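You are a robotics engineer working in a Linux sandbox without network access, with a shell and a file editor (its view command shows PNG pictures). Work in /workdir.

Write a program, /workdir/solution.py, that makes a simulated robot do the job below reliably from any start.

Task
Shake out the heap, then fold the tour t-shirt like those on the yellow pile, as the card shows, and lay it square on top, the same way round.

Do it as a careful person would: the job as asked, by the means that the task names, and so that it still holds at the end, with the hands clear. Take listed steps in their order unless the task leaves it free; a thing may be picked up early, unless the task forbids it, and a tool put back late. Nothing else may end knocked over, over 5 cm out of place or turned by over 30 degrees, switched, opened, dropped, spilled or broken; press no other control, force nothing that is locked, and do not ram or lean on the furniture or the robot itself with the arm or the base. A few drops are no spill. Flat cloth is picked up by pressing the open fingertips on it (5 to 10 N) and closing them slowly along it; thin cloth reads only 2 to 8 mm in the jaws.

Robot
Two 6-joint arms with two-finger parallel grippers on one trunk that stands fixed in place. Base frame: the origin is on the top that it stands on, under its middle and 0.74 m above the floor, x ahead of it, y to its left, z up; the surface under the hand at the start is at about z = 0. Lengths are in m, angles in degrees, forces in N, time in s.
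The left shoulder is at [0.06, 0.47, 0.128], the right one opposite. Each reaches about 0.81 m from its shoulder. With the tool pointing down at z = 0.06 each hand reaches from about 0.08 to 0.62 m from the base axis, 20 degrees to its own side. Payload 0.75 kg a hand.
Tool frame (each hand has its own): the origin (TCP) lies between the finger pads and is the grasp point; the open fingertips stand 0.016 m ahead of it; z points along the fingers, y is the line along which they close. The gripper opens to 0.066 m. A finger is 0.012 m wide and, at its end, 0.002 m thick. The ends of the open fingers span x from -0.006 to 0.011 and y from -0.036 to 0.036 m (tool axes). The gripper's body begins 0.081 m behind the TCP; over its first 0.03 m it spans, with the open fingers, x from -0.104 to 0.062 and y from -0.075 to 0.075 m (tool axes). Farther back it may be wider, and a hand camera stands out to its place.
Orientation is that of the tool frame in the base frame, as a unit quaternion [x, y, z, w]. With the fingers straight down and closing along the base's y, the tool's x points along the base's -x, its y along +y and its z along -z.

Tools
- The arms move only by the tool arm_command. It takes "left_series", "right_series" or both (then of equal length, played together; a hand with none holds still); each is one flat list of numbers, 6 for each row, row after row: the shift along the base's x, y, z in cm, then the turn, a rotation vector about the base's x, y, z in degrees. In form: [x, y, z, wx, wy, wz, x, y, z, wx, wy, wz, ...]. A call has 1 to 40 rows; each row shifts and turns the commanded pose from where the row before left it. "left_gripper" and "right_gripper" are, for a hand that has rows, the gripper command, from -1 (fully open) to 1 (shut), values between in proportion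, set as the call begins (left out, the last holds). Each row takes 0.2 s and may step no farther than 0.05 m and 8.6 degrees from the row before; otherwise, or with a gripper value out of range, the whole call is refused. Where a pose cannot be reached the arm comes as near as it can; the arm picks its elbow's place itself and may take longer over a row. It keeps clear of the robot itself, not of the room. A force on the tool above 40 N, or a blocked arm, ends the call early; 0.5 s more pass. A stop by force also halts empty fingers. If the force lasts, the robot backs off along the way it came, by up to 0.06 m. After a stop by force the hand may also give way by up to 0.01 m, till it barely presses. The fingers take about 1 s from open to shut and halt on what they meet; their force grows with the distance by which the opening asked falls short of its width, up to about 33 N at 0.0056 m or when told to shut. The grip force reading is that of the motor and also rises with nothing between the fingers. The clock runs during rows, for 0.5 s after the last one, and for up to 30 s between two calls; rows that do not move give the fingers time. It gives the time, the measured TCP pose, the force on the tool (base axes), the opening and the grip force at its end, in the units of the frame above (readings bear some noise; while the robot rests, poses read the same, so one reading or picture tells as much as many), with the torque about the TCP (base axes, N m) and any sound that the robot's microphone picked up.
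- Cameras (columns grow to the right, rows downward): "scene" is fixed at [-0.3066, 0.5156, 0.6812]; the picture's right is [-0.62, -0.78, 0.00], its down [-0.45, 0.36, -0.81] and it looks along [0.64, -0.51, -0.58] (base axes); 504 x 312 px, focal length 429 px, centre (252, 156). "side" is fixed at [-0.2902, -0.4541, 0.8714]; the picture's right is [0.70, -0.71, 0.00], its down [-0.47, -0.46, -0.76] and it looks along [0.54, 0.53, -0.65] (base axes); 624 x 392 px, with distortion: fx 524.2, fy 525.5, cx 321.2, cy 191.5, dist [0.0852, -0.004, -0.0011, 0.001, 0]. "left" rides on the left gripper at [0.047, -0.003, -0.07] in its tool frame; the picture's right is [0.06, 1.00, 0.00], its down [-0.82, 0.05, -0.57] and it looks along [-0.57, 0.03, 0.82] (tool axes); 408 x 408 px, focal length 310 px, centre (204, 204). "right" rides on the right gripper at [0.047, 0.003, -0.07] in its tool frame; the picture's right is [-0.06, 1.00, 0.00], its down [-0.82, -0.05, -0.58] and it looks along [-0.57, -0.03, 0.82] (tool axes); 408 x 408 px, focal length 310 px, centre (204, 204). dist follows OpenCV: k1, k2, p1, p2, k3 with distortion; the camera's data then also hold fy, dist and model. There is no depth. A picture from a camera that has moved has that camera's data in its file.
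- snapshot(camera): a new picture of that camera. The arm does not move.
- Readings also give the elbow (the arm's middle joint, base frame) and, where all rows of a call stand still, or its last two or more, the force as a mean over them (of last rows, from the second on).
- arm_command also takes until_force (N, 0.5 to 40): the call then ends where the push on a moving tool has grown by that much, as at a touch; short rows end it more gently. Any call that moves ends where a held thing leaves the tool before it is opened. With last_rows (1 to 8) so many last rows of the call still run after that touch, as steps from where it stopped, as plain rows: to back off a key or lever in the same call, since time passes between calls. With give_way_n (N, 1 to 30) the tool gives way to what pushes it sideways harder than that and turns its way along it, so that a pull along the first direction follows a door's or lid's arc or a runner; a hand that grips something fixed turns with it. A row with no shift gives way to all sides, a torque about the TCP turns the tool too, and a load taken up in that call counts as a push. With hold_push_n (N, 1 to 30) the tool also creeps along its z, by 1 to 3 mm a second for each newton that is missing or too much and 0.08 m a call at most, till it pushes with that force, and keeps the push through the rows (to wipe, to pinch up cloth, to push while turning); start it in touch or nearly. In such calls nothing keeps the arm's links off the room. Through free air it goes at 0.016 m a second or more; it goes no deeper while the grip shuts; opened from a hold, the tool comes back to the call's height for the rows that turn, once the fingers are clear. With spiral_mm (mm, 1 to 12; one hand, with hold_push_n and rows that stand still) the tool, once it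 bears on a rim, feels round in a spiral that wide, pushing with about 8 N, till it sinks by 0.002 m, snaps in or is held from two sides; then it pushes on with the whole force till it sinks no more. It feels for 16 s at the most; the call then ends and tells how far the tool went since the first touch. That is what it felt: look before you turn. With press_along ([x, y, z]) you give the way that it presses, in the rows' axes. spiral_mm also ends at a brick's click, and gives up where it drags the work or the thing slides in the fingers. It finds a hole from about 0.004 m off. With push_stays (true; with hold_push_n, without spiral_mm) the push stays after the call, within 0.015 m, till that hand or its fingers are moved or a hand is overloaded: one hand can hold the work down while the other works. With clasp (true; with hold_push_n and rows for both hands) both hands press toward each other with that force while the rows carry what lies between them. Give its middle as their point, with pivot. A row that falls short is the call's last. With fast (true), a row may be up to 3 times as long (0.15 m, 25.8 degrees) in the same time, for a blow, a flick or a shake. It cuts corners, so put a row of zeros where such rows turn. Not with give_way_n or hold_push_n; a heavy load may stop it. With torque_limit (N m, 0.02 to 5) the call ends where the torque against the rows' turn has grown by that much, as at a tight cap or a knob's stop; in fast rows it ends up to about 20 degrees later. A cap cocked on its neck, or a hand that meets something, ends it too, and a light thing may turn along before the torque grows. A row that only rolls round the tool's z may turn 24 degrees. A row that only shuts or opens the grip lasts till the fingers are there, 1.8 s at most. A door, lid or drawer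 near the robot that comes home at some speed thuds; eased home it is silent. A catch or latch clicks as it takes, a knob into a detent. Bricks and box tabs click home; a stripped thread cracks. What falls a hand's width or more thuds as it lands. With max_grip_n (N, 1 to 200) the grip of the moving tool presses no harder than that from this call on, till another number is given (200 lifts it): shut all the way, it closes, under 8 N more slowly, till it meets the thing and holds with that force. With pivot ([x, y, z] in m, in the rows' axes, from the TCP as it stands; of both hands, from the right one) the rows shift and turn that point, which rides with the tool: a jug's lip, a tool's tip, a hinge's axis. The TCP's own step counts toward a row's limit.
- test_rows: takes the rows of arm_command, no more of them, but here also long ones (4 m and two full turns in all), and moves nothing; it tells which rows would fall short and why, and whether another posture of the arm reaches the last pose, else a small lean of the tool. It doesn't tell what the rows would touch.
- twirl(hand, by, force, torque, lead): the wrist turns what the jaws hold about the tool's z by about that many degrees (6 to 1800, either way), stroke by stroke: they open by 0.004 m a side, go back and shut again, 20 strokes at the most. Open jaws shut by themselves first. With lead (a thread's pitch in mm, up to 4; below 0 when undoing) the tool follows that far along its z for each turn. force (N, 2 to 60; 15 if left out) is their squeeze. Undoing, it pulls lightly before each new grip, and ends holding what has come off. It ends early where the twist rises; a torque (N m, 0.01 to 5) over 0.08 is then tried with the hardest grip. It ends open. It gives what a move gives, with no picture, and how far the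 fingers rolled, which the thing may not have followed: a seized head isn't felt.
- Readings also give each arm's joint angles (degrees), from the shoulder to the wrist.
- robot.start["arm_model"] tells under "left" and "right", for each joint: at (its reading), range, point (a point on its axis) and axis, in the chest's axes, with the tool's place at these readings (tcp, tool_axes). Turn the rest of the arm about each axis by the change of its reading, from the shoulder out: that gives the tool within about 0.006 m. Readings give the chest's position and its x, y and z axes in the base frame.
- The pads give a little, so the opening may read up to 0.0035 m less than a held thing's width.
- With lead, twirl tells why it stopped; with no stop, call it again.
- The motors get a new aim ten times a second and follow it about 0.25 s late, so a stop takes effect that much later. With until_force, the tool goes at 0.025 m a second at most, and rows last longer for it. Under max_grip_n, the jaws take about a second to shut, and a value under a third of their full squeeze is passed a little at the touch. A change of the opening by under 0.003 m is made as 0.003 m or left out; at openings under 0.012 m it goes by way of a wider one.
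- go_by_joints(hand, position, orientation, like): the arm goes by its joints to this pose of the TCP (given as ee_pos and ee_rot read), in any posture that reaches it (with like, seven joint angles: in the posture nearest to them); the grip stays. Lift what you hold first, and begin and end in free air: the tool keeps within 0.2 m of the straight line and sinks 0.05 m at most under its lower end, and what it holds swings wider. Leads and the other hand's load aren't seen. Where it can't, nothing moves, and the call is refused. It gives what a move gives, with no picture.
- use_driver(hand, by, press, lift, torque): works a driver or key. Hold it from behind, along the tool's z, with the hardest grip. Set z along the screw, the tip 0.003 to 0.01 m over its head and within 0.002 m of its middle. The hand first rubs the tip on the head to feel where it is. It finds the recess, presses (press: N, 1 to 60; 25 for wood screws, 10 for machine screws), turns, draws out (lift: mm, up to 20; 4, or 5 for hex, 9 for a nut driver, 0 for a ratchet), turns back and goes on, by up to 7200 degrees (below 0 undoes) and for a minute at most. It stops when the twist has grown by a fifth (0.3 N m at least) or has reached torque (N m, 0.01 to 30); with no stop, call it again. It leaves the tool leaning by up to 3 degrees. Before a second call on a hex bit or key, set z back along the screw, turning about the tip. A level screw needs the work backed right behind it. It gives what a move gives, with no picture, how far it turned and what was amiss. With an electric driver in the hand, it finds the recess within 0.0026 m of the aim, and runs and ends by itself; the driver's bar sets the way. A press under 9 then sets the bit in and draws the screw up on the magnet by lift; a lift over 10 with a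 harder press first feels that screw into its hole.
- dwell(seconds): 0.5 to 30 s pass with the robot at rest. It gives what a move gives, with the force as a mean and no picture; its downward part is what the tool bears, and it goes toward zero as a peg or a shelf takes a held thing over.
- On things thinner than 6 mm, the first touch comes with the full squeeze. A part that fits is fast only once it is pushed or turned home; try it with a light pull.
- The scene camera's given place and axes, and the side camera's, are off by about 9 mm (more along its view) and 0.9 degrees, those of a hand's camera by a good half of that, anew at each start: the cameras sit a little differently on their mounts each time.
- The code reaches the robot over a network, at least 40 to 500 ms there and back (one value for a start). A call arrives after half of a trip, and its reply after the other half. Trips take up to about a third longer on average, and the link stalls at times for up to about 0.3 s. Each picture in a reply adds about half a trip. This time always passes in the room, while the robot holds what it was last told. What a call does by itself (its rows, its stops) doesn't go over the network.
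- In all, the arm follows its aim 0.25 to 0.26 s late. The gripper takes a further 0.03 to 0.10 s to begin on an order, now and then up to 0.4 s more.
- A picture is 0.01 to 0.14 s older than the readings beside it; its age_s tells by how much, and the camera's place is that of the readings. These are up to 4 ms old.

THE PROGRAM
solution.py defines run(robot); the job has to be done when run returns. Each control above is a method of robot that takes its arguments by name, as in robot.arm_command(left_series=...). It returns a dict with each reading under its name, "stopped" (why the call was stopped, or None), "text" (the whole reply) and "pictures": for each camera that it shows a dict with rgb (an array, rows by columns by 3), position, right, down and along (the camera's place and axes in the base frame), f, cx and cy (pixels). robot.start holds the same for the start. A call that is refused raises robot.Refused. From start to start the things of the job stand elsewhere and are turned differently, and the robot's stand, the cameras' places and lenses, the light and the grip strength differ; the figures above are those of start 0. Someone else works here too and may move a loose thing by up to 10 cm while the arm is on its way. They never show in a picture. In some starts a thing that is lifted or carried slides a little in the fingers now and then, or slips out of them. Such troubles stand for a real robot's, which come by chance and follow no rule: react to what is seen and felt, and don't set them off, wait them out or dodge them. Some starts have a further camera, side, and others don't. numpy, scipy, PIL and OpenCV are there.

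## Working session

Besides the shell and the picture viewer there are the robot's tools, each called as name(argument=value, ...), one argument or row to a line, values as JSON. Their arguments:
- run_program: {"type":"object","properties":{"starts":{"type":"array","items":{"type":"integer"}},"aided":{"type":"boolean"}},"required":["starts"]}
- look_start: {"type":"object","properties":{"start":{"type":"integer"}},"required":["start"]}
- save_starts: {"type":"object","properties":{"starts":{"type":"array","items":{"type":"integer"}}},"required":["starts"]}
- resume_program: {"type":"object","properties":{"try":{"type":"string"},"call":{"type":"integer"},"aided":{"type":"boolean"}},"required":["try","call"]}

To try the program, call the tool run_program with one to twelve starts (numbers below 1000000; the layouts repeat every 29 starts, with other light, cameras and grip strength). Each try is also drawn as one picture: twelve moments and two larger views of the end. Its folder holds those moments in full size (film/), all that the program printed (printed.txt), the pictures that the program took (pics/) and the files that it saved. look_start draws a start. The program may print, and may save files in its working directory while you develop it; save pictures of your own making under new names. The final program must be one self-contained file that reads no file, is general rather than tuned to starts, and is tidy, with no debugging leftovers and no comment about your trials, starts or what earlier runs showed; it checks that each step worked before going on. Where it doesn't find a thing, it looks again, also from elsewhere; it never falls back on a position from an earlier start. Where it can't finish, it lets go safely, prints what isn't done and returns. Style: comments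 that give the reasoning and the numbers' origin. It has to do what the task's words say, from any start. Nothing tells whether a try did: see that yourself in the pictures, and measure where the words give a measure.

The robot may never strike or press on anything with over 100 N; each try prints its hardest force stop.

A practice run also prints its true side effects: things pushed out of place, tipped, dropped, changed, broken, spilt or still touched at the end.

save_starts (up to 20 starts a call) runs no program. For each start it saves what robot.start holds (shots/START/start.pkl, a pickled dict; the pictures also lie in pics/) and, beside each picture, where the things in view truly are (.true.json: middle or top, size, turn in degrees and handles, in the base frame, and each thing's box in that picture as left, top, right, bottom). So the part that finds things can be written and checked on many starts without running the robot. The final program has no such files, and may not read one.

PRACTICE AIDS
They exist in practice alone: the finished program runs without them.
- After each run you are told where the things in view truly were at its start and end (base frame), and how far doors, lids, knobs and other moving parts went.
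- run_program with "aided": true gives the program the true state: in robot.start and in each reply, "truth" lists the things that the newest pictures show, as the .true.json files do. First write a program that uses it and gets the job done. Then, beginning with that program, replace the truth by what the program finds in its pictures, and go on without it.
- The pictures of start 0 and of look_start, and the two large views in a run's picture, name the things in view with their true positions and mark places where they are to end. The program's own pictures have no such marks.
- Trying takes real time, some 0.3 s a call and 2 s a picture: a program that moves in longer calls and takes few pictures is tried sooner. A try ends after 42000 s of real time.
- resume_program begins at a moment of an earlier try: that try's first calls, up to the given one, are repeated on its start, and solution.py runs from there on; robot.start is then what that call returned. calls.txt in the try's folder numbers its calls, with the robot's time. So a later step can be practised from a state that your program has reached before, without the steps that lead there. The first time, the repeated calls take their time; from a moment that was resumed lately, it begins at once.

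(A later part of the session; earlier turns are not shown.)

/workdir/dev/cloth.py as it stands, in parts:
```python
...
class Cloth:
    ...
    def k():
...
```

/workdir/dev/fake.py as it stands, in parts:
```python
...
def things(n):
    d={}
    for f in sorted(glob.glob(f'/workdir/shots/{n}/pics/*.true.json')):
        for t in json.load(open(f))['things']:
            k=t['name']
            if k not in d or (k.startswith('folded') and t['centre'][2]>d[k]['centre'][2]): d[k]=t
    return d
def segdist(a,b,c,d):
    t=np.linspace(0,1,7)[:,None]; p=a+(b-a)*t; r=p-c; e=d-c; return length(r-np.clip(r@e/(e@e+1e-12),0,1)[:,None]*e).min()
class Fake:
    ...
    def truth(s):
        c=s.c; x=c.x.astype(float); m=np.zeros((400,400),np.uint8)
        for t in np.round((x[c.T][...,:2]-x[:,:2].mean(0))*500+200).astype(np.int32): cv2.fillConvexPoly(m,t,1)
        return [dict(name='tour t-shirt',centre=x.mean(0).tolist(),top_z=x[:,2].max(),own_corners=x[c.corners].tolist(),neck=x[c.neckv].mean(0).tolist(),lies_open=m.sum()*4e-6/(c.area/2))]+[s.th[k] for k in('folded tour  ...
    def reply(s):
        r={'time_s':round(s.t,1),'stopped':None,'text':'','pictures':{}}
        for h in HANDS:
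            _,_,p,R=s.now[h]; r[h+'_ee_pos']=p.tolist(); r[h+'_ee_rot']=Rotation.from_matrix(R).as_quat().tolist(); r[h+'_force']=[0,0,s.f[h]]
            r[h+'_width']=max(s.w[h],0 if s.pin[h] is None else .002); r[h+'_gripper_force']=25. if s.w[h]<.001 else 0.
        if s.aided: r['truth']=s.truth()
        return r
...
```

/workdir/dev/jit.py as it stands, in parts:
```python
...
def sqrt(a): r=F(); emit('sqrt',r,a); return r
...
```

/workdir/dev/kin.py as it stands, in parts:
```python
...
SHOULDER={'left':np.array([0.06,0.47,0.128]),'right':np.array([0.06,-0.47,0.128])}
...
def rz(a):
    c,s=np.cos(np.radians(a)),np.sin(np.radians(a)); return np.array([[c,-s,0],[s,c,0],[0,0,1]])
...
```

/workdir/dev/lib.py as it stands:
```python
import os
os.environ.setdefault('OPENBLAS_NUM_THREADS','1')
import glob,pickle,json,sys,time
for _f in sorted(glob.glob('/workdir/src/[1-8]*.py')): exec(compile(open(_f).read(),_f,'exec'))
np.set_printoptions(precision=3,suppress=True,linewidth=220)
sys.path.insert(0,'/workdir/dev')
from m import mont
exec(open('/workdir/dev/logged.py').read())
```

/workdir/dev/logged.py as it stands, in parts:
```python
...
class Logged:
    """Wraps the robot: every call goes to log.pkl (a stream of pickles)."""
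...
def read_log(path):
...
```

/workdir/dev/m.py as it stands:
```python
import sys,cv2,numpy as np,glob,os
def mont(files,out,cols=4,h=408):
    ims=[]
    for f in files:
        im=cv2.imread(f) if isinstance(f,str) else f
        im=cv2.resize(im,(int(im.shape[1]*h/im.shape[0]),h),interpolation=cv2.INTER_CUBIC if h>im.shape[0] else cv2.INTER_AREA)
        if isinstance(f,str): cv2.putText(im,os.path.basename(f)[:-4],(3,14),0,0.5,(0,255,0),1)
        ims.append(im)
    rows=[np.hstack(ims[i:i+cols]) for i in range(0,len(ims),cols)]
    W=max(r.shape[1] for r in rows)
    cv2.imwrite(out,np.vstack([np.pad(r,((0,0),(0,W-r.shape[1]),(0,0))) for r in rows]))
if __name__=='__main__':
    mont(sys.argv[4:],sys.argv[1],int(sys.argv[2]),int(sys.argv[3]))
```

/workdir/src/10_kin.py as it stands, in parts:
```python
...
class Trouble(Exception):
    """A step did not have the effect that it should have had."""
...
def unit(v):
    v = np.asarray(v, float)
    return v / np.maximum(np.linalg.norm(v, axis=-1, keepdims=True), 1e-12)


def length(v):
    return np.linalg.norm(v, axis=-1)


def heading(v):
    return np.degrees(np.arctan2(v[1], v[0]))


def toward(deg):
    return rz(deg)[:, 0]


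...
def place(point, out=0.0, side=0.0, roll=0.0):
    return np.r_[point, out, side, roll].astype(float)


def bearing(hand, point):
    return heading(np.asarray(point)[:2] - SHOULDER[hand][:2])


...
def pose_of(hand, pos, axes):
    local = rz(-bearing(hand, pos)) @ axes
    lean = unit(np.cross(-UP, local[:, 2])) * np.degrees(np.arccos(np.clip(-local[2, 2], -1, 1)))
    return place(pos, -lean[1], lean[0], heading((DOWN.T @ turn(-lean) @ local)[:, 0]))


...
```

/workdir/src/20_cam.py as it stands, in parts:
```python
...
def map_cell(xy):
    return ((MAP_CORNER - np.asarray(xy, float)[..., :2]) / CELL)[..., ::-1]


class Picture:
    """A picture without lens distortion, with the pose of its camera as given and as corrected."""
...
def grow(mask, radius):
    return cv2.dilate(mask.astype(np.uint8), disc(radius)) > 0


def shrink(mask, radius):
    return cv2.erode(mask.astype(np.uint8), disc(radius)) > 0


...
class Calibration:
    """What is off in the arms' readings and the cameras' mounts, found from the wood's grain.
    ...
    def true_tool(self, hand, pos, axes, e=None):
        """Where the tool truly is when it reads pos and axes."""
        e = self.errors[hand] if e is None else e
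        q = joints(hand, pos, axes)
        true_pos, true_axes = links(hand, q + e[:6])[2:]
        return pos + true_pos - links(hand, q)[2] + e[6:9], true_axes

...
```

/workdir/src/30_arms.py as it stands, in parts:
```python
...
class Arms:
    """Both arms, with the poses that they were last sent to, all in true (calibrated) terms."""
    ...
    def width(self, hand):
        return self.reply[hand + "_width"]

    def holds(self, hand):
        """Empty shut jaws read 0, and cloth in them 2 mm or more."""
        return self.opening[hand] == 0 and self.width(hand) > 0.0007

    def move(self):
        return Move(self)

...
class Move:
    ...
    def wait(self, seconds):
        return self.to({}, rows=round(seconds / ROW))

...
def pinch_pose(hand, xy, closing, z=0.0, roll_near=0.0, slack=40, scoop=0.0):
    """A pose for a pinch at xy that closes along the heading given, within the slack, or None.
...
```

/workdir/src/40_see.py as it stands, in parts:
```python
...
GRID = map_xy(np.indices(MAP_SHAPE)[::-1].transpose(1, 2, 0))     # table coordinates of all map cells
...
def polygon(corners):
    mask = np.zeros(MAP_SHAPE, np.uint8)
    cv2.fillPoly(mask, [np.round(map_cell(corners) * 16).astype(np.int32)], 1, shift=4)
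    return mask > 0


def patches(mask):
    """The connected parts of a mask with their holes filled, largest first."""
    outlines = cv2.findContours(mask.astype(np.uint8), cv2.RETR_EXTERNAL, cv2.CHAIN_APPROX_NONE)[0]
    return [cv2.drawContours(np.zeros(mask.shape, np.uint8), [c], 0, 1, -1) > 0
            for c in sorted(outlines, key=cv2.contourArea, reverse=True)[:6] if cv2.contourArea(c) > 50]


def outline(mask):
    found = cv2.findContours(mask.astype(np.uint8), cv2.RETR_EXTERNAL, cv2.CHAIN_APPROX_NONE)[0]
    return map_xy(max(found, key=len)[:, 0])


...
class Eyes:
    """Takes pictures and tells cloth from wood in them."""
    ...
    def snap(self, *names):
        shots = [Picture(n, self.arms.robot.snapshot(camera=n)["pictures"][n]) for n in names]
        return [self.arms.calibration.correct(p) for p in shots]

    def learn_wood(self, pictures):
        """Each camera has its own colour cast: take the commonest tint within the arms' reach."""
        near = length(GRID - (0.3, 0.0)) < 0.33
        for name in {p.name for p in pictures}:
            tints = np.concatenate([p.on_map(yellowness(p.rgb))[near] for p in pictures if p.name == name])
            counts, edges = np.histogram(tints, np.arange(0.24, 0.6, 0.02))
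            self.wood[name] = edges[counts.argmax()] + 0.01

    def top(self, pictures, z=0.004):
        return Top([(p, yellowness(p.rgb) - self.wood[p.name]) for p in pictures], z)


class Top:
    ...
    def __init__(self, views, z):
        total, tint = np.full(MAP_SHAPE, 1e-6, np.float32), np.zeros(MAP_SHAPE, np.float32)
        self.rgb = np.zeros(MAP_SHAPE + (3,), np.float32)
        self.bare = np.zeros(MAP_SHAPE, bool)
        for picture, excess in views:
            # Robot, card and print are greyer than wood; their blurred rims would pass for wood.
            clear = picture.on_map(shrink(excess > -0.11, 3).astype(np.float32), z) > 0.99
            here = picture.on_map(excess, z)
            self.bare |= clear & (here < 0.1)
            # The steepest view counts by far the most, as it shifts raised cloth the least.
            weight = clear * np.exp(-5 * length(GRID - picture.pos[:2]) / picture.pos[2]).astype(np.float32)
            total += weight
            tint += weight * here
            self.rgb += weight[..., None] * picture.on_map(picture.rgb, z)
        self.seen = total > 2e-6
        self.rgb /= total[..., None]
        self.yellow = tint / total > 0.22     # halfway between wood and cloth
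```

```bash
cd /workdir; for s in 0 9; do tail -42 runs/006_start$s/printed.txt | cut -c1-220; done; python3 - <<'EOF'
import sys; sys.path.insert(0,'dev')
from fake import *
for n in range(29):
    t=things(n); p=t['folded tour t-shirt']; k=t['folding card']; R=rz(k['yaw']); c=[at(k['centre'],0)+R@[i*.21,-.0965,0] for i in(-1,1)]
    print(n,'pile',p['centre'][:2],p['yaw']+90,'card front',c[0][:2],c[1][:2],'heap',t['tour t-shirt']['centre'][:2])
EOF
```

```text
left 1 dt 1.2 [0.38  0.25  0.015] err [-0.7  1.7  1.7] [-0.6  0.1 -0. ] [0.9, -0.7, 1.7] 0.066 None
right 1 dt 1.2 [ 0.37  -0.08   0.015] err [-2.   0.1  4.3] [ 0.4 -0.2  0.4] [0.0, 0.9, 8.5] 0.066 None
left 1 dt 1.1 [0.38 0.25 0.01] err [-0.5  2.   5.9] [-0.6 -0.  -0. ] [-0.1, 1.5, 13.9] 0.0657 None
right 1 dt 1.1 [ 0.37 -0.08  0.01] err [-2.1  0.2  9.2] [ 0.4 -0.2  0.4] [-1.6, -3.4, 13.8] 0.0657 None
left 1 dt 1.3 [0.38  0.25  0.005] err [-0.6  2.  10.9] [-0.8 -0.2  0.1] [-3.9, 5.0, 22.3] 0.0657 None
right 1 dt 1.3 [ 0.37  -0.08   0.005] err [-2.2  0.2 14.1] [ 0.6 -0.2  0.4] [-3.5, -5.4, 19.4] 0.0657 None
left 1 dt 1.2 [0.38 0.25 0.  ] err [-0.5  2.  15.8] [-0.9 -0.3 -0. ] [-7.7, 8.5, 32.6] 0.0657 None
right 1 dt 1.2 [ 0.37 -0.08  0.  ] err [-2.2  0.1 19. ] [ 0.8 -0.4  0.4] [-5.5, -6.6, 25.2] 0.0657 None
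left 1 dt 0.9 [ 0.38   0.25  -0.005] err [-0.5  2.  21. ] [-0.9 -0.3 -0.2] [-1.5, 1.5, 0.9] 0.066 stopped in row 2 (left hand): the force on the tool passed its limit at 48 N (the readings are from after the stop); the c
right 1 dt 0.9 [ 0.37  -0.08  -0.005] err [-1.9  0.  24.3] [ 0.9 -0.3  0.6] [0.6, -1.7, 2.4] 0.066 stopped in row 2 (left hand): the force on the tool passed its limit at 48 N (the readings are from after the stop); the 
left 1 dt 2.4 [ 0.38   0.25  -0.005] err [ 0.   1.2 21. ] [-1.2 -0.5 -0.2] [2.3, -0.6, 1.2] 0.0 None
right 1 dt 2.4 [ 0.37  -0.08  -0.005] err [-2.   0.1 24.3] [ 0.9 -0.3  0.6] [-0.4, -0.8, 0.5] 0.0 None
left 2 dt 1.2 [0.38 0.25 0.05] err [-2.6  2.3 13.5] [-0.6  0.5 -0.3] [0.1, 0.0, -2.7] 0.0329 None
right 2 dt 1.2 [ 0.37 -0.08  0.05] err [-3.5 -2.6 12.8] [-0.2  0.5  0.6] [0.0, 0.3, -2.3] 0.0329 None
left 2 dt 3.7 [ 0.38  0.25 -0.01] err [ 2.  -0.4 26. ] [-1.5 -1.  -0.2] [1.2, -1.7, 0.8] 0.0329 stopped in row 2 (left hand): the force on the tool changed by as much as was asked; the commanded pose now lies on the row'
right 2 dt 3.7 [ 0.37 -0.08 -0.01] err [-0.2  2.4 31.5] [ 1.5 -0.8  0.6] [-0.6, -0.8, -0.1] 0.0329 stopped in row 2 (left hand): the force on the tool changed by as much as was asked; the commanded pose now lies on the r
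time_s: 32.3
left_ee_pos: [0.3816, 0.2499, 0.0159]
left_ee_rot: [0.298, 0.954, -0.009, 0.01]
left_force: [-1.5, 1.3, 11.2]
left_mean force: [-1.55, 1.53, 8.43]
left_moment: [0.04, 0.31, -0.12]
left_width: 0.0329
left_gripper_force: 0.0
left_joint angles: [34.0, 17.2, 0.0, 109.9, 0.9, 51.5, -1.2]
left_elbow: [0.181, 0.388, 0.397]
right_ee_pos: [0.3717, -0.0749, 0.0189]
right_ee_rot: [-0.439, 0.898, 0.012, 0.019]
right_force: [-0.7, -0.4, 11.9]
right_mean force: [-0.33, -0.14, 4.44]
right_moment: [-0.16, 0.32, 0.06]
right_width: 0.0329
right_gripper_force: 0.1
right_joint angles: [51.6, 34.8, 0.0, 79.2, 0.4, 63.4, -0.7]
right_elbow: [0.1969, -0.298, 0.3401]
left joints allow a turn about the tool's z of: [170.0, -170.0]
right joints allow a turn about the tool's z of: [170.0, -170.0]
chest position: [-0.0001, -0.0001, 0.128]
chest axes: [[1.0, 0.0, 0.0003], [0.0, 1.0, 0.0001], [-0.0003, -0.0001, 1.0]]
stops so far: 1, the hardest at 48 N
33.1 [0.3774, 0.2527, 0.0309] [0.3678, -0.0803, 0.025]
wall end 79095.26825666428 /workdir/runs/006_start0 True
left 1 dt 1.5 [0.38  0.25  0.015] err [0.9 3.  2.2] [-0.4 -0.4 -0. ] [0.6, -1.3, 1.8] 0.0659 None
right 1 dt 1.5 [ 0.37  -0.08   0.015] err [ 0.7 -1.6  2.5] [ 0.4 -0.2  0.3] [0.6, 1.0, 4.5] 0.0659 None
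left 1 dt 1.5 [0.38 0.25 0.01] err [1. 3. 7.] [-0.4 -0.5  0.2] [-1.8, 1.5, 15.2] 0.0659 None
right 1 dt 1.5 [ 0.37 -0.08  0.01] err [ 0.7 -1.6  7.3] [ 0.5 -0.3  0.3] [0.2, -0.1, 12.5] 0.0659 None
left 1 dt 1.4 [0.38  0.25  0.005] err [ 1.  3. 12.] [-0.4 -0.6  0.3] [-5.9, 4.1, 23.1] 0.0659 None
right 1 dt 1.4 [ 0.37  -0.08   0.005] err [ 0.6 -1.6 12.3] [ 0.6 -0.4  0.3] [-1.5, -2.7, 16.1] 0.0659 None
left 1 dt 1.5 [0.38 0.25 0.  ] err [ 1.   3.  16.9] [-0.3 -0.7  0.3] [-9.6, 5.8, 34.3] 0.0656 None
right 1 dt 1.5 [ 0.37 -0.08  0.  ] err [ 0.6 -1.7 17.3] [ 0.8 -0.5  0.3] [-2.4, -5.2, 21.7] 0.0659 None
left 1 dt 1.2 [ 0.38   0.25  -0.005] err [ 1.1  2.9 21.8] [-0.4 -0.8  0.5] [-0.3, -0.2, 3.1] 0.0659 stopped in row 2 (left hand): the force on the tool passed its limit at 48 N (the readings are from after the stop); the
right 1 dt 1.2 [ 0.37  -0.08  -0.005] err [ 0.6 -1.6 22.5] [ 0.9 -0.6  0.3] [-0.6, -2.1, 3.4] 0.0659 stopped in row 2 (left hand): the force on the tool passed its limit at 48 N (the readings are from after the stop); th
left 1 dt 4.4 [ 0.38   0.25  -0.005] err [ 0.6  2.6 21.9] [-0.3 -0.7  0.6] [1.0, -0.9, 0.1] 0.0 None
right 1 dt 4.4 [ 0.37  -0.08  -0.005] err [ 1.5 -1.9 22.4] [ 0.7 -0.7  0.4] [-0.4, -0.7, -0.7] 0.0 None
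left 2 dt 2.2 [0.38 0.25 0.05] err [-1.3  4.4 13.9] [0.3 0.2 0.5] [0.8, 0.4, -1.9] 0.0329 None
right 2 dt 2.2 [ 0.37 -0.08  0.05] err [ 0.4 -3.3 10. ] [-0.2  0.2  0.4] [0.2, 0.0, -3.0] 0.0329 None
left 2 dt 2.6 [ 0.38  0.25 -0.01] err [ 1.7  2.5 73.2] [-0.2 -0.5  0.5] [0.2, 0.0, -0.8] 0.0329 stopped in row 1 (right hand): the force on the tool changed by as much as was asked; the commanded pose now lies on the row
right 2 dt 2.6 [ 0.37 -0.08 -0.01] err [ 2.3 -0.6 68.3] [ 0.7 -0.6  0.4] [0.4, 0.0, -0.3] 0.0329 stopped in row 1 (right hand): the force on the tool changed by as much as was asked; the commanded pose now lies on the ro
time_s: 46.8
left_ee_pos: [0.3846, 0.2506, 0.0549]
left_ee_rot: [0.292, 0.956, -0.002, 0.013]
left_force: [1.0, 0.0, 1.9]
left_mean force: [0.9, -0.1, 1.0]
left_moment: [0.01, 0.07, -0.01]
left_width: 0.0329
left_gripper_force: 0.1
left_joint angles: [34.2, 13.4, 0.0, 106.9, -0.3, 58.2, 0.3]
left_elbow: [0.1651, 0.3981, 0.4061]
right_ee_pos: [0.3738, -0.0786, 0.0524]
right_ee_rot: [-0.437, 0.899, 0.007, 0.014]
right_force: [0.8, 1.2, 1.8]
right_mean force: [0.4, 0.59, 0.96]
right_moment: [-0.08, 0.0, -0.01]
right_width: 0.0329
right_gripper_force: 0.1
right_joint angles: [51.3, 32.5, 0.0, 76.3, 0.0, 69.4, -0.7]
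right_elbow: [0.1922, -0.305, 0.349]
left joints allow a turn about the tool's z of: [170.0, -170.0]
right joints allow a turn about the tool's z of: [170.0, -170.0]
chest position: [0.0001, -0.0, 0.128]
chest axes: [[1.0, 0.0, 0.0], [0.0, 1.0, 0.0], [0.0, 0.0, 1.0]]
stops so far: 1, the hardest at 48 N
47.8 [0.3797, 0.2539, 0.0709] [0.3708, -0.0822, 0.0629]
wall end 79135.00391459465 /workdir/runs/006_start9 True
0 pile [0.061, -0.228] 16.0 card front [0.478 0.082] [ 0.442 -0.337] heap [0.127, 0.139]Traceback (most recent call last):
  File "<stdin>", line 4, in <module>
KeyError: 'folding card'
```

```bash
cd /workdir; python3 - <<'EOF'
import sys; sys.path.insert(0,'dev')
from fake import *
for n in range(29):
    t=things(n); p=t.get('folded tour t-shirt'); ks=[k for k in t if 'card' in k]
    k=t[ks[0]] if ks else None
    if k: R=rz(k['yaw']); c=[at(k['centre'],0)+R@[i*.21,-.0965,0] for i in(-1,1)]
    print(n,'pile',p and (p['centre'][:2],p['yaw']+90),ks,k and (c[0][:2],c[1][:2],k['size']),'heap',[(q,v['centre'][:2]) for q,v in t.items() if 'own_corners' in v],[q for q in t if 'patch' not in q][3:])
EOF
```

```text
0 pile ([0.061, -0.228], 16.0) ['folding card'] (array([0.478, 0.082]), array([ 0.442, -0.337]), [0.42, 0.193, 0.265]) heap [('tour t-shirt', [0.127, 0.139])] []
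1 pile ([0.168, -0.239], -28.0) [] None heap [('tour t-shirt', [0.186, 0.163])] []
2 pile ([0.12, -0.251], -5.0) ['folding card'] (array([0.522, 0.096]), array([ 0.544, -0.324]), [0.42, 0.193, 0.265]) heap [('tour t-shirt', [0.186, 0.163])] []
3 pile ([0.153, -0.239], -7.0) [] None heap [('tour t-shirt', [0.194, 0.177])] []
4 pile ([0.156, -0.243], 9.0) [] None heap [('tour t-shirt', [0.203, 0.151])] []
5 pile ([0.115, -0.21], 15.0) [] None heap [('tour t-shirt', [0.194, 0.127])] []
6 pile ([0.164, -0.195], 7.0) [] None heap [('tour t-shirt', [0.194, 0.177])] []
7 pile ([0.119, -0.227], -7.0) ['folding card'] (array([0.54 , 0.132]), array([ 0.467, -0.282]), [0.42, 0.193, 0.265]) heap [('tour t-shirt', [0.186, 0.163])] []
8 pile ([0.16, -0.22], 11.0) [] None heap [('tour t-shirt', [0.177, 0.189])] []
9 pile ([0.138, -0.21], 14.0) [] None heap [('tour t-shirt', [0.153, 0.101])] []
10 pile ([0.182, -0.192], -16.0) [] None heap [('tour t-shirt', [0.186, 0.113])] []
11 pile ([0.177, -0.208], 14.0) ['folding card'] (array([0.544, 0.121]), array([ 0.485, -0.295]), [0.42, 0.193, 0.265]) heap [('tour t-shirt', [0.177, 0.139])] []
12 pile ([0.182, -0.245], 28.0) [] None heap [('tour t-shirt', [0.203, 0.101])] []
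13 pile ([0.185, -0.198], -10.0) [] None heap [('tour t-shirt', [0.203, 0.101])] []
14 pile ([0.193, -0.25], 26.0) [] None heap [('tour t-shirt', [0.177, 0.189])] []
15 pile ([0.117, -0.196], 16.0) [] None heap [('tour t-shirt', [0.186, 0.163])] []
16 pile ([0.104, -0.204], 4.0) [] None heap [('tour t-shirt', [0.186, 0.113])] []
17 pile ([0.148, -0.211], 13.0) ['folding card'] (array([0.534, 0.121]), array([ 0.498, -0.298]), [0.42, 0.193, 0.265]) heap [('tour t-shirt', [0.194, 0.127])] []
18 pile ([0.14, -0.222], 13.0) [] None heap [('tour t-shirt', [0.186, 0.163])] []
19 pile ([0.168, -0.209], 6.0) ['folding card'] (array([0.536, 0.061]), array([ 0.5  , -0.358]), [0.42, 0.193, 0.265]) heap [('tour t-shirt', [0.203, 0.101])] []
20 pile ([0.13, -0.251], 0.0) [] None heap [('tour t-shirt', [0.177, 0.189])] []
21 pile ([0.128, -0.231], 10.0) ['folding card'] (array([0.521, 0.07 ]), array([ 0.536, -0.35 ]), [0.42, 0.193, 0.265]) heap [('tour t-shirt', [0.177, 0.139])] []
22 pile ([0.116, 0.2], 234.0) [] None heap [('tour t-shirt', [0.362, -0.046])] []
23 pile ([0.106, -0.189], 7.0) [] None heap [('tour t-shirt', [0.177, 0.189])] []
24 pile ([0.155, -0.215], 16.0) [] None heap [('tour t-shirt', [0.203, 0.151])] []
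25 pile ([0.186, -0.244], 24.0) [] None heap [('tour t-shirt', [0.177, 0.139])] []
26 pile ([0.177, -0.241], 9.0) [] None heap [('tour t-shirt', [0.194, 0.177])] []
27 pile ([0.152, -0.238], 17.0) ['folding card'] (array([0.532, 0.117]), array([ 0.466, -0.298]), [0.42, 0.193, 0.265]) heap [('tour t-shirt', [0.203, 0.101])] []
28 pile ([0.158, -0.17], 1.0) ['folding card'] (array([0.497, 0.127]), array([ 0.497, -0.293]), [0.42, 0.193, 0.265]) heap [('tour t-shirt', [0.177, 0.189])] []
```

```bash
cd /workdir/dev; cat > sv.py <<'EOF'
from lib import *
import types
ims=[]
for s in (0,5,9,12,14,23):
    log=pickle.load(open(f'/workdir/runs/006_start{s}/log.pkl','rb')); st=pickle.load(open(f'/workdir/shots/{s}/start.pkl','rb'))
    P=[Picture(e[1],e[2]) for e in log if e[0]=='pic'][:20]; P=P[:16]+P[18:]
    a=Arms(types.SimpleNamespace(start=st)); e=Eyes(a); t0=time.time(); print(a.calibration.fit(P),time.time()-t0); e.learn_wood(P); t0=time.time()
    T=e.top([p for p in P if p.name in HANDS]); print(e.wood,time.time()-t0)
    m=np.zeros(MAP_SHAPE+(3,),np.uint8); m[T.bare]=90; m[T.yellow]+=np.uint8([0,120,160])
    ims+=[T.rgb[...,::-1].astype(np.uint8),m]
mont(ims,'/workdir/view/a.jpg',4,280)
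EOF
python3 sv.py
```

```text
(2855, 0.00028072684236871197) 3.346689462661743
{'right': np.float64(0.41000000000000014), 'side': np.float64(0.43000000000000016), 'left': np.float64(0.41000000000000014), 'scene': np.float64(0.43000000000000016)} 0.12182927131652832
(2638, 0.00025712505311018636) 3.1209964752197266
{'right': np.float64(0.41000000000000014), 'side': np.float64(0.3900000000000001), 'left': np.float64(0.3900000000000001), 'scene': np.float64(0.41000000000000014)} 0.11755490303039551
(2488, 0.0002639727331431828) 2.9830546379089355
{'right': np.float64(0.33000000000000007), 'side': np.float64(0.3900000000000001), 'left': np.float64(0.3500000000000001), 'scene': np.float64(0.43000000000000016)} 0.12118721008300781
(2329, 0.00026274605097612334) 2.670307159423828
{'right': np.float64(0.41000000000000014), 'side': np.float64(0.41000000000000014), 'left': np.float64(0.3900000000000001), 'scene': np.float64(0.4500000000000002)} 0.11578679084777832
(2073, 0.00026983626738741616) 2.51279354095459
{'right': np.float64(0.43000000000000016), 'side': np.float64(0.41000000000000014), 'left': np.float64(0.41000000000000014), 'scene': np.float64(0.41000000000000014)} 0.11990785598754883
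(2630, 0.0003238328522271259) 2.981233596801758
{'right': np.float64(0.41000000000000014), 'side': np.float64(0.4900000000000002), 'left': np.float64(0.43000000000000016), 'scene': np.float64(0.4900000000000002)} 0.12070989608764648
```

View /workdir/view/a.jpg

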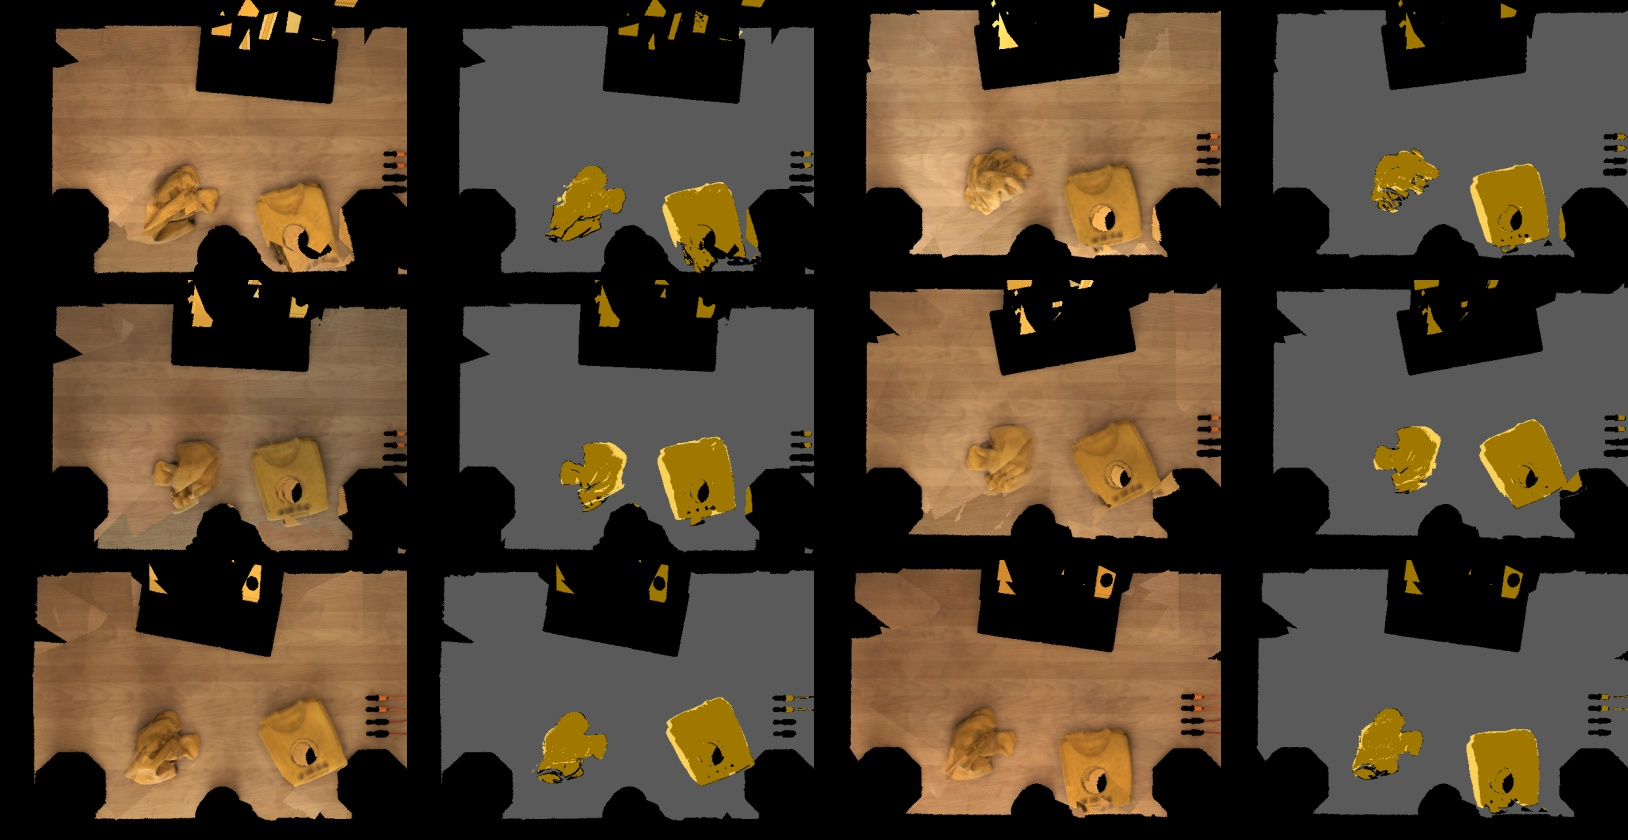

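```bash
cd /workdir/dev; python3 - <<'EOF'
s=open('fake.py').read()
s=s.replace("""    return d
def segdist""","""    r=np.random.default_rng(n)
    if 'folding card' not in d: d['folding card']=dict(name='folding card',centre=[r.uniform(.59,.64),r.uniform(-.13,.06),.133] if n!=22 else [-.4,0,.133],yaw=r.uniform(-100,-80))
    return d
def segdist""")
open('fake.py','w').write(s)
s=open('../src/40_see.py').read()
s=s.replace("tint / total > 0.22 ","tint / total > 0.19 ")
open('../src/40_see.py','w').write(s)
EOF
cat > runA.py <<'EOF'
SURVEY={'left':[((.3,.3,.25),-20,0,0),((.33,.1,.22),-10,0,0),((.33,.1,.22),0,0,-80),((.42,.38,.4),30,0,-165),((.42,.2,.42),30,0,-165),((.22,.12,.4),30,0,-165)],
        'right':[((.3,-.35,.25),-20,0,0),((.3,-.2,.22),-10,0,0),((.3,-.2,.22),0,0,80),((.35,-.15,.4),30,0,165),((.13,-.22,.4),30,0,165),((.25,-.2,.4),35,0,165)]}
LOOK={'left':place((.31,.2,.47),35,0,-165),'right':place((.28,-.06,.46),52,0,165)}
PARK={'left':place((.35,.42,.3),0,0,-90),'right':place((.33,-.33,.3),0,0,90)}
class Job:
    def __init__(s,robot,V):
        s.r=robot; s.V=V; s.a=Arms(robot); s.e=Eyes(s.a); s.n=0
    def note(s,*a,**k): s.r.note(*a,**k)
    def shirt(s): return s.r.truth['tour t-shirt']
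    def survey(s):
        P=[]
        for l,r in zip(*SURVEY.values()):
            s.a.move().to({'left':place(*l),'right':place(*r)}).run(); P+=s.e.snap(*HANDS)
        P+=s.e.snap(*s.e.fixed); fit=s.a.calibration.fit(P); s.e.learn_wood(P); s.note('cal',fit=fit,errors=s.a.calibration.errors,wood=s.e.wood)
        for h in HANDS: s.a.pose[h]=pose_of(h,*s.a.calibration.true_tool(h,*s.a.aim[h]))
        T=s.e.top([p for p in P if p.name in HANDS]); p=s.r.truth['folded tour t-shirt']
        s.pile=np.array(p['centre'][:2]); s.pile_dir=p['yaw']+90
        s.pile_mask=polygon(s.pile+np.array([[1,1],[1,-1],[-1,-1],[-1,1]])*[.135,.122]@rz(s.pile_dir)[:2,:2].T)
        solid=~grow(T.bare,3)&(GRID[...,0]>.42)&(abs(GRID[...,1])<.4); s.solid=solid; s.room=cv2.distanceTransform((~solid).astype(np.uint8),cv2.DIST_L2,5)*CELL
        return s.cloth(T)
    def clear(s,xy): c=map_cell(xy).astype(int); return s.room[c[1],c[0]]
    def cloth(s,T): return patches(shrink(grow(T.yellow&~s.pile_mask&~s.solid,2),2))[0]
    def look(s,tag,hands=HANDS,open_=True):
        m=s.a.move()
        if open_: m.wait(.4).to({h:s.a.pose[h][:3]+[0,0,.05] for h in hands},CALM)
        m.to({h:np.r_[s.a.pose[h][:2]*.8+LOOK[h][:2]*.2,.2] for h in hands},rows=2).to({h:LOOK[h] for h in hands}).run({h:FULL_OPENING for h in hands})
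        P=s.e.snap(*hands); s.note('look',tag,truth=s.shirt()); return s.cloth(s.e.top(P))
    def pinch(s,poses,tag,opening=FULL_OPENING,z=0):
        """poses: touching the table"""
        V=s.V; m=s.a.move(); up=lambda d:{h:p+[0,0,d+z,0,0,0] for h,p in poses.items()}
        m.to(up(.07)).to(up(.012),rows=2).to(up(-V['depth']),rows=1).wait(.2); st=m.run({h:opening for h in poses})
        f0={h:s.a.reply[h+'_force'] for h in poses}
        if V['pics']: s.e.snap(*poses)
        kw=dict(hold_push_n=V['push']) if V['push'] and not z else {}
        st2=s.a.move().wait(np.ceil(opening/.066*3)*.2+(.4 if kw else 0)).run({h:0 for h in poses},**kw)
        s.note('pinch',tag,poses=poses,f0=f0,f1={h:s.a.reply[h+'_force'] for h in poses},w={h:s.a.width(h) for h in poses},st=(st,st2))
        s.e.snap(*poses)
    def held(s,*hands):
        s.note('held',w={h:s.a.width(h) for h in hands},stop=s.a.reply['stopped']); return all(s.a.holds(h) for h in hands)
    def shake(s,m,hands,d):
        for i in range(s.V['shakes']): m.by(-np.array(d),hands,rows=1).by(np.array(d),hands,rows=1)
        return m
    def drag_lay(s,end,tag):
        x=min(.36,.2+s.clear((.2,0))-.14); top=place((x,-.03,.57),75,0,np.clip(s.a.pose['left'][5],-120,0))
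        m=s.a.move().by(UP*.06,['left'],CALM).to({'left':top,'right':PARK['right']}); s.shake(m,['left'],s.V['shake']); m.wait(.4).run()
        if not s.held('left'): return False
        s.e.snap(*s.e.fixed); s.note('hang',tag,truth=s.shirt())
        m=s.a.move().to({'left':place((x+.02,.2,.3),30,0,top[5])},.4)
        m.to({'left':place((x+.03,.40,.08),0,0,top[5]),**end},.4).to({'left':(x+.03,.46,.035)},CALM).run()
        return s.held('left')
    def tip(s,mask,origin,inset):
        o=outline(mask); t=o[np.argmax(length(o-origin[:2]))]; return s.corner(mask,t,inset)
    def corner(s,mask,t,inset):
        near=mask&(length(GRID-t)<.055); d=unit(GRID[near].mean(0)-t); return t+d*inset,heading(d)+90
    def pose(s,h,xy,closing,**k):
        p=pinch_pose(h,xy,closing,roll_near=-60 if h=='left' else 60,**k)
        if p is None: raise Trouble('reach %s %s'%(h,xy))
        return p
    def unfold(s,mask):
        V=s.V
        for i in range(3):
            c=GRID[mask].mean(0); s.pinch({'left':s.pose('left',c,0,slack=90)},'heap',z=V['heap_z']-.02*i)
            if s.drag_lay({},'heap'): break
            mask=s.look('heap miss',['left'])
        else: raise Trouble('heap')
        end=s.a.pose['left']; mask=s.look('lay1',['left'])
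        for i in range(3):
            s.pinch({'left':s.pose('left',*s.tip(mask,end,V['inset']+.012*i))},'tip1')
            s.a.move().by(UP*.07,['left'],CALM).run()
            if s.held('left') and s.drag_lay({'right':place((.36,-.2,.26),-5,0,0)},'tip1'): break
            mask=s.look('tip miss',['left'])
        else: raise Trouble('tip1')
        for i in range(3):
            mask=s.cloth(s.e.top(s.e.snap('right'))); s.note('look','lay2',truth=s.shirt())
            xy,cl=s.tip(mask,s.a.pose['left'],V['inset']+.012*i); s.pinch({'right':s.pose('right',xy,cl,slack=60)},'tip2')
            span=length(xy-s.a.pose['left'][:2]); s.a.move().by(UP*.05,['right'],CALM).run()
            if s.held('right'): break
            s.a.move().to({'right':place((.36,-.2,.26),-5,0,0)}).run({'right':FULL_OPENING})
        else: raise Trouble('tip2')
        span+=V['stretch']; xr=min(.44,.2+s.clear((.2,-.1))-.085); d=toward(85)*span; r=np.array([xr,min(-.06,.38-span),0])
        at2=lambda dx,z:{'right':r+[dx,0,z],'left':r+d+[dx,0,z]}
        m=s.a.move().to(at2(-.1,.38),.4); s.shake(m,HANDS,(.08,0,.06)).to(at2(-.22,.33),.4).wait(.2).to(at2(-.03,.07),.3).to(at2(0,.03),CALM).run(); s.held(*HANDS)
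        return s.look('diagonal')
    def hem_hold(s,mask,far):
        V=s.V
        for i in range(4):
            C=np.array(s.shirt()['own_corners'])[:2,:2]; C=C[np.argsort(-length(C-SHOULDER['right'][:2]))]; g=[s.corner(mask,c,V['inset']+.006*i) for c in C]
            if pinch_pose('right',*g[1],slack=60) is None or length(C[0]-C[1])<.19:
                s.pinch({'left':s.pose('left',*g[1 if length(C[0]-C[1])>=.19 else 0],slack=60)},'fetch'); p=s.a.pose['left'][:3]
                s.a.move().by(UP*.04,['left'],CALM).by(np.array([0,-.12 if length(C[0]-C[1])>=.19 else .12,0]),['left'],CALM).by(-UP*.03,['left']).run(); s.held('left'); mask=s.look('fetch'); continue
            s.pinch({h:s.pose(h,*k,slack=60) for h,k in zip(HANDS,g)},'hem'); s.a.move().by(UP*.06,speed=CALM).run()
            if s.held(*HANDS): break
            mask=s.look('hem miss')
        else: raise Trouble('hem')
        half=max(length(C[0]-C[1]),V['W'])/2-V['inset']*.7+V['stretch']/2; phi=V['phi']; a=toward(phi); goal=phi+(-90 if far=='left' else 90)
        centre=np.array([V['x'],-.01,0]); h0=heading(s.a.pose['left'][:2]-s.a.pose['right'][:2]); r0={h:s.a.pose[h][5]-bearing(h,s.a.pose[h]) for h in HANDS}
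        def both(c,hd,z):
            o={}
            for h,k in(('left',1),('right',-1)):
                p=at(c+k*half*toward(hd),z); o[h]=place(p,0,0,np.clip(r0[h]+bearing(h,p)-(hd-h0),-160,160))
            return o
        mid=np.array([.3,.03,0]); m=s.a.move().to(both(mid+[0,.05,0],(h0+90)/2,.3),.4).to(both(mid,90,.55),.4); s.shake(m,HANDS,(.07,0,.07)).wait(.4).run()
        s.e.snap(*s.e.fixed); s.note('hang','hem',truth=s.shirt())
        m=s.a.move()
        for k in(1/3,2/3,1): m.to(both(mid+(centre-mid)*k,90+(goal-90)*k,.55-.03*k),.4)
        m.wait(.4)
        for t,z in V['fling']: m.to(both(centre+a*t,goal,z),rows=1)
        m.run(); s.held(*HANDS); return s.look('hem lay')
    def frame(s):
        t=s.shirt(); C=np.array(t['own_corners'])[:,:2]; o=C[:2].mean(0); a=unit(np.array(t['neck'][:2])-o); n=np.array([a[1],-a[0]]); return o,a,n,C,t
    def edge(s,h,p,outward,opening,scoop=0):
        """pinch across an edge at p"""
        V=s.V; xy=p-outward*V['edge_in']; return s.pose(h,xy,heading(outward),slack=50,scoop=scoop),xy
    def arc(s,pairs,z_end,tag,lift=.55,back=None):
        m=s.a.move(); S={h:s.a.pose[h].copy() for h in pairs}
        def pose(h,xy,z): p=at(xy,z); return place(p,0,0,np.clip(S[h][5]+bearing(h,p)-bearing(h,S[h]),-168,168))
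        n=7 if back is None else 9
        if back is not None:
            m.to({h:pose(h,a,.07) for h,(a,b) in pairs.items()},CALM).to({h:pose(h,a+back[0],back[1]) for h,(a,b) in pairs.items()},CALM).wait(.2)
            for k in np.linspace(0,1,n+1)[1:]: m.to({h:pose(h,(a+back[0])*(1-k)+b*k,z_end+TIP+(back[1]-z_end-TIP)*(1-k**3)+.03*np.sin(np.pi*k)) for h,(a,b) in pairs.items()},rows=1)
        else:
            for k in np.linspace(0,np.pi,n+1)[1:]:
                m.to({h:pose(h,a+(b-a)*(1-np.cos(k))/2,TIP+z_end*k/np.pi+(length(b-a)*lift/2+.012)*np.sin(k)) for h,(a,b) in pairs.items()},rows=1)
        m.run(); s.held(*pairs); s.e.snap(*pairs); s.a.move().wait(.2).run({h:s.V['release'] for h in pairs})
        s.a.move().by(UP*.05,list(pairs),CALM).run({h:s.V['release'] for h in pairs}); return s.look(tag,open_=False)
    def fold(s,mask):
        V=s.V; o,a,n,C,t=s.frame(); half=length(C[0]-C[1])/2; L=length(np.array(t['neck'][:2])-o); s.note('dims',half=half,L=L,span=length(C[2]-C[3]))
        for k in(1,-1):
            o2,a2,n2,C,t=s.frame(); hem=C[np.argmax(k*C[:2]@n)]; tip=C[2+np.argmax(k*C[2:]@n)]
            pr,r=s.edge('right',hem+a*.03,k*n,V['open'],V['scoop']); l,cl=s.corner(mask,tip,V['inset']); pl=s.pose('left',l,cl,slack=60)
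            s.pinch({'left':pl,'right':pr},'side',V['open']); mirror=lambda p:p-2*n*((p-o)@n-k*.1)
            mask=s.arc({'left':(l,mirror(l)),'right':(r,mirror(r)-k*n*V['over'])},.008,'side%d'%k)
        t=s.shirt(); neck=np.array(t['neck'][:2]); P=GRID[mask]; v=(P-o)@a; top=np.percentile(v,99.7); u=(P[(v>.02)&(v<.1)]-o)@n; mid=(np.percentile(u,1)+np.percentile(u,99))/2; o=o+n*mid
        shift=(o+a*top/2)[1]+.04; g={h:s.edge(h,o+n*k*.078,-a,V['open']) for h,k in(('left',1),('right',-1))}
        s.pinch({h:p for h,(p,_) in g.items()},'hem fold',V['open']); rad=top/2; bz=.16
        back=-a*(shift-(rad+.02-np.sqrt((rad+.02)**2-bz**2)))
        mask=s.arc({h:(xy,xy+a*(top-shift-.02-2*V['edge_in'])) for h,(_,xy) in g.items()},.012,'hem fold',back=(back,bz))
        P=GRID[mask]; v=(P-o)@a; top=np.percentile(v,99.5); u=(P[v>top-.1]-o)@n; o=o+n*(np.percentile(u,1)+np.percentile(u,99))/2+a*top
        g={h:s.pose(h,o+n*k*.075-a*V['bundle_in'],phi,slack=50) for h,k,phi in(('left',1,heading(a)+V['bundle_turn']),('right',-1,heading(a)-V['bundle_turn']))}
        s.pinch(g,'bundle'); h0=heading(n); r0={h:s.a.pose[h][5]-bearing(h,s.a.pose[h]) for h in HANDS}; pa=toward(s.pile_dir)
        def both(c,hd,z):
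            o={}
            for h,k in(('left',1),('right',-1)):
                p=at(c[:2]+k*.078*toward(hd)[:2],z); o[h]=place(p,0,0,np.clip(r0[h]+bearing(h,p)-(hd-h0),-165,165))
            return o
        end=at(s.pile,0)+pa*(.115-V['bundle_in']); first=end-pa*.19; first+=pa*max(0,.11-(first+.078*toward(s.pile_dir+90))[0]); goal=s.pile_dir+90
        m=s.a.move().to(both(o-a*.03,h0,.08),CALM).to(both(o-a*.12,h0,.2),CALM).to(both(o-a*.2,h0,.33),CALM).run(); s.held(*HANDS); s.e.snap(*s.e.fixed); s.note('hang','bundle',truth=s.shirt())
        m=s.a.move().to(both((first[:2]+o-a*.2)/2,(goal+h0)/2,.33),CALM).to(both(first,goal,.31),CALM).wait(.4).to(both(first+pa*.02,goal,.25),CALM).to(both((first+end)/2+pa*.03,goal,.16),CALM).to(both(end,goal,.075),CALM).run(); s.held(*HANDS)
        s.a.move().wait(.4).by(UP*.06+pa*.02,speed=CALM).to({'left':PARK['left'],'right':place(at(s.pile+[.02,.04],.42),35,0,165)}).run({h:FULL_OPENING for h in HANDS}); s.e.snap('right',*s.e.fixed); s.note('look','done',truth=s.shirt())
    def run(s):
        mask=s.survey()
        if not s.V.get('flat'):
            mask=s.unfold(mask)
            for i in range(2):
                mask=s.hem_hold(mask,s.V['far']); o,a,n,C,t=s.frame()
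                if t['lies_open']>.85 and length(C[0]-C[1])>.24 and abs(heading(a)-80)<30: break
                if s.r.t>s.V['t_max']: raise Trouble('not flat')
            else: raise Trouble('not flat')
        else: mask=s.look('flat')
        s.fold(mask)
BASE=dict(depth=.003,push=0,pics=False,shakes=3,shake=(0,.06,.12),heap_z=.045,inset=.03,stretch=.01,W=.29,phi=80,x=.28,far='left',
    fling=[(-.02,.52),(.10,.50),(.22,.42),(.26,.32),(.21,.22),(.14,.15),(.08,.10),(.03,.06),(0,.04),(-.02,.03)],edge_in=.012,open=.045,scoop=0,over=0,release=.03,bundle_in=.025,bundle_turn=0,t_max=130)
EOF
cat > tryA.py <<'EOF'
from fake import *
import traceback
exec(open('/workdir/dev/runA.py').read())
n=int(sys.argv[1]); V={**BASE,**eval('dict(%s)'%(sys.argv[2] if len(sys.argv)>2 else ''))}
Calibration.fit=lambda s,P:(0,0)
t0=time.time(); F=Fake(n,film=True,c=V.get('c',.015),flat=V.get('flat')); F.fdt=V.get('fdt',1.5); R=Logged(F,'/tmp/log%d.pkl'%n)
try: Job(R,V).run()
except Exception: traceback.print_exc()
print(F.t,time.time()-t0,F.warn)
for e in read_log('/tmp/log%d.pkl'%n):
    if e[0]=='note' and e[3][0] in('look','held'): print('%.1f'%e[1],*e[3],'%.2f'%e[4]['truth']['lies_open'] if 'truth' in e[4] else e[4]['w'],end=' | ')
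mont(F.film[:48],'/workdir/view/a.jpg',12,200) if len(F.film)>24 else mont(F.film,'/workdir/view/a.jpg',6,340)
EOF
python3 tryA.py 0
```

```text
39.80000000000062 15.690182209014893 {}
20.3 held {'left': 0.002} | 23.6 held {'left': 0.002} | 27.0 look lay1 0.28 | 32.1 held {'left': 0.002} | 35.9 held {'left': 0.002} | 39.4 held {'left': 0.002} | Traceback (most recent call last):
  File "/workdir/dev/tryA.py", line 7, in <module>
    try: Job(R,V).run()
         ~~~~~~~~~~~~^^
  File "<string>", line 153, in run
  File "<string>", line 74, in unfold
  File "<string>", line 22, in cloth
IndexError: list index out of range
```

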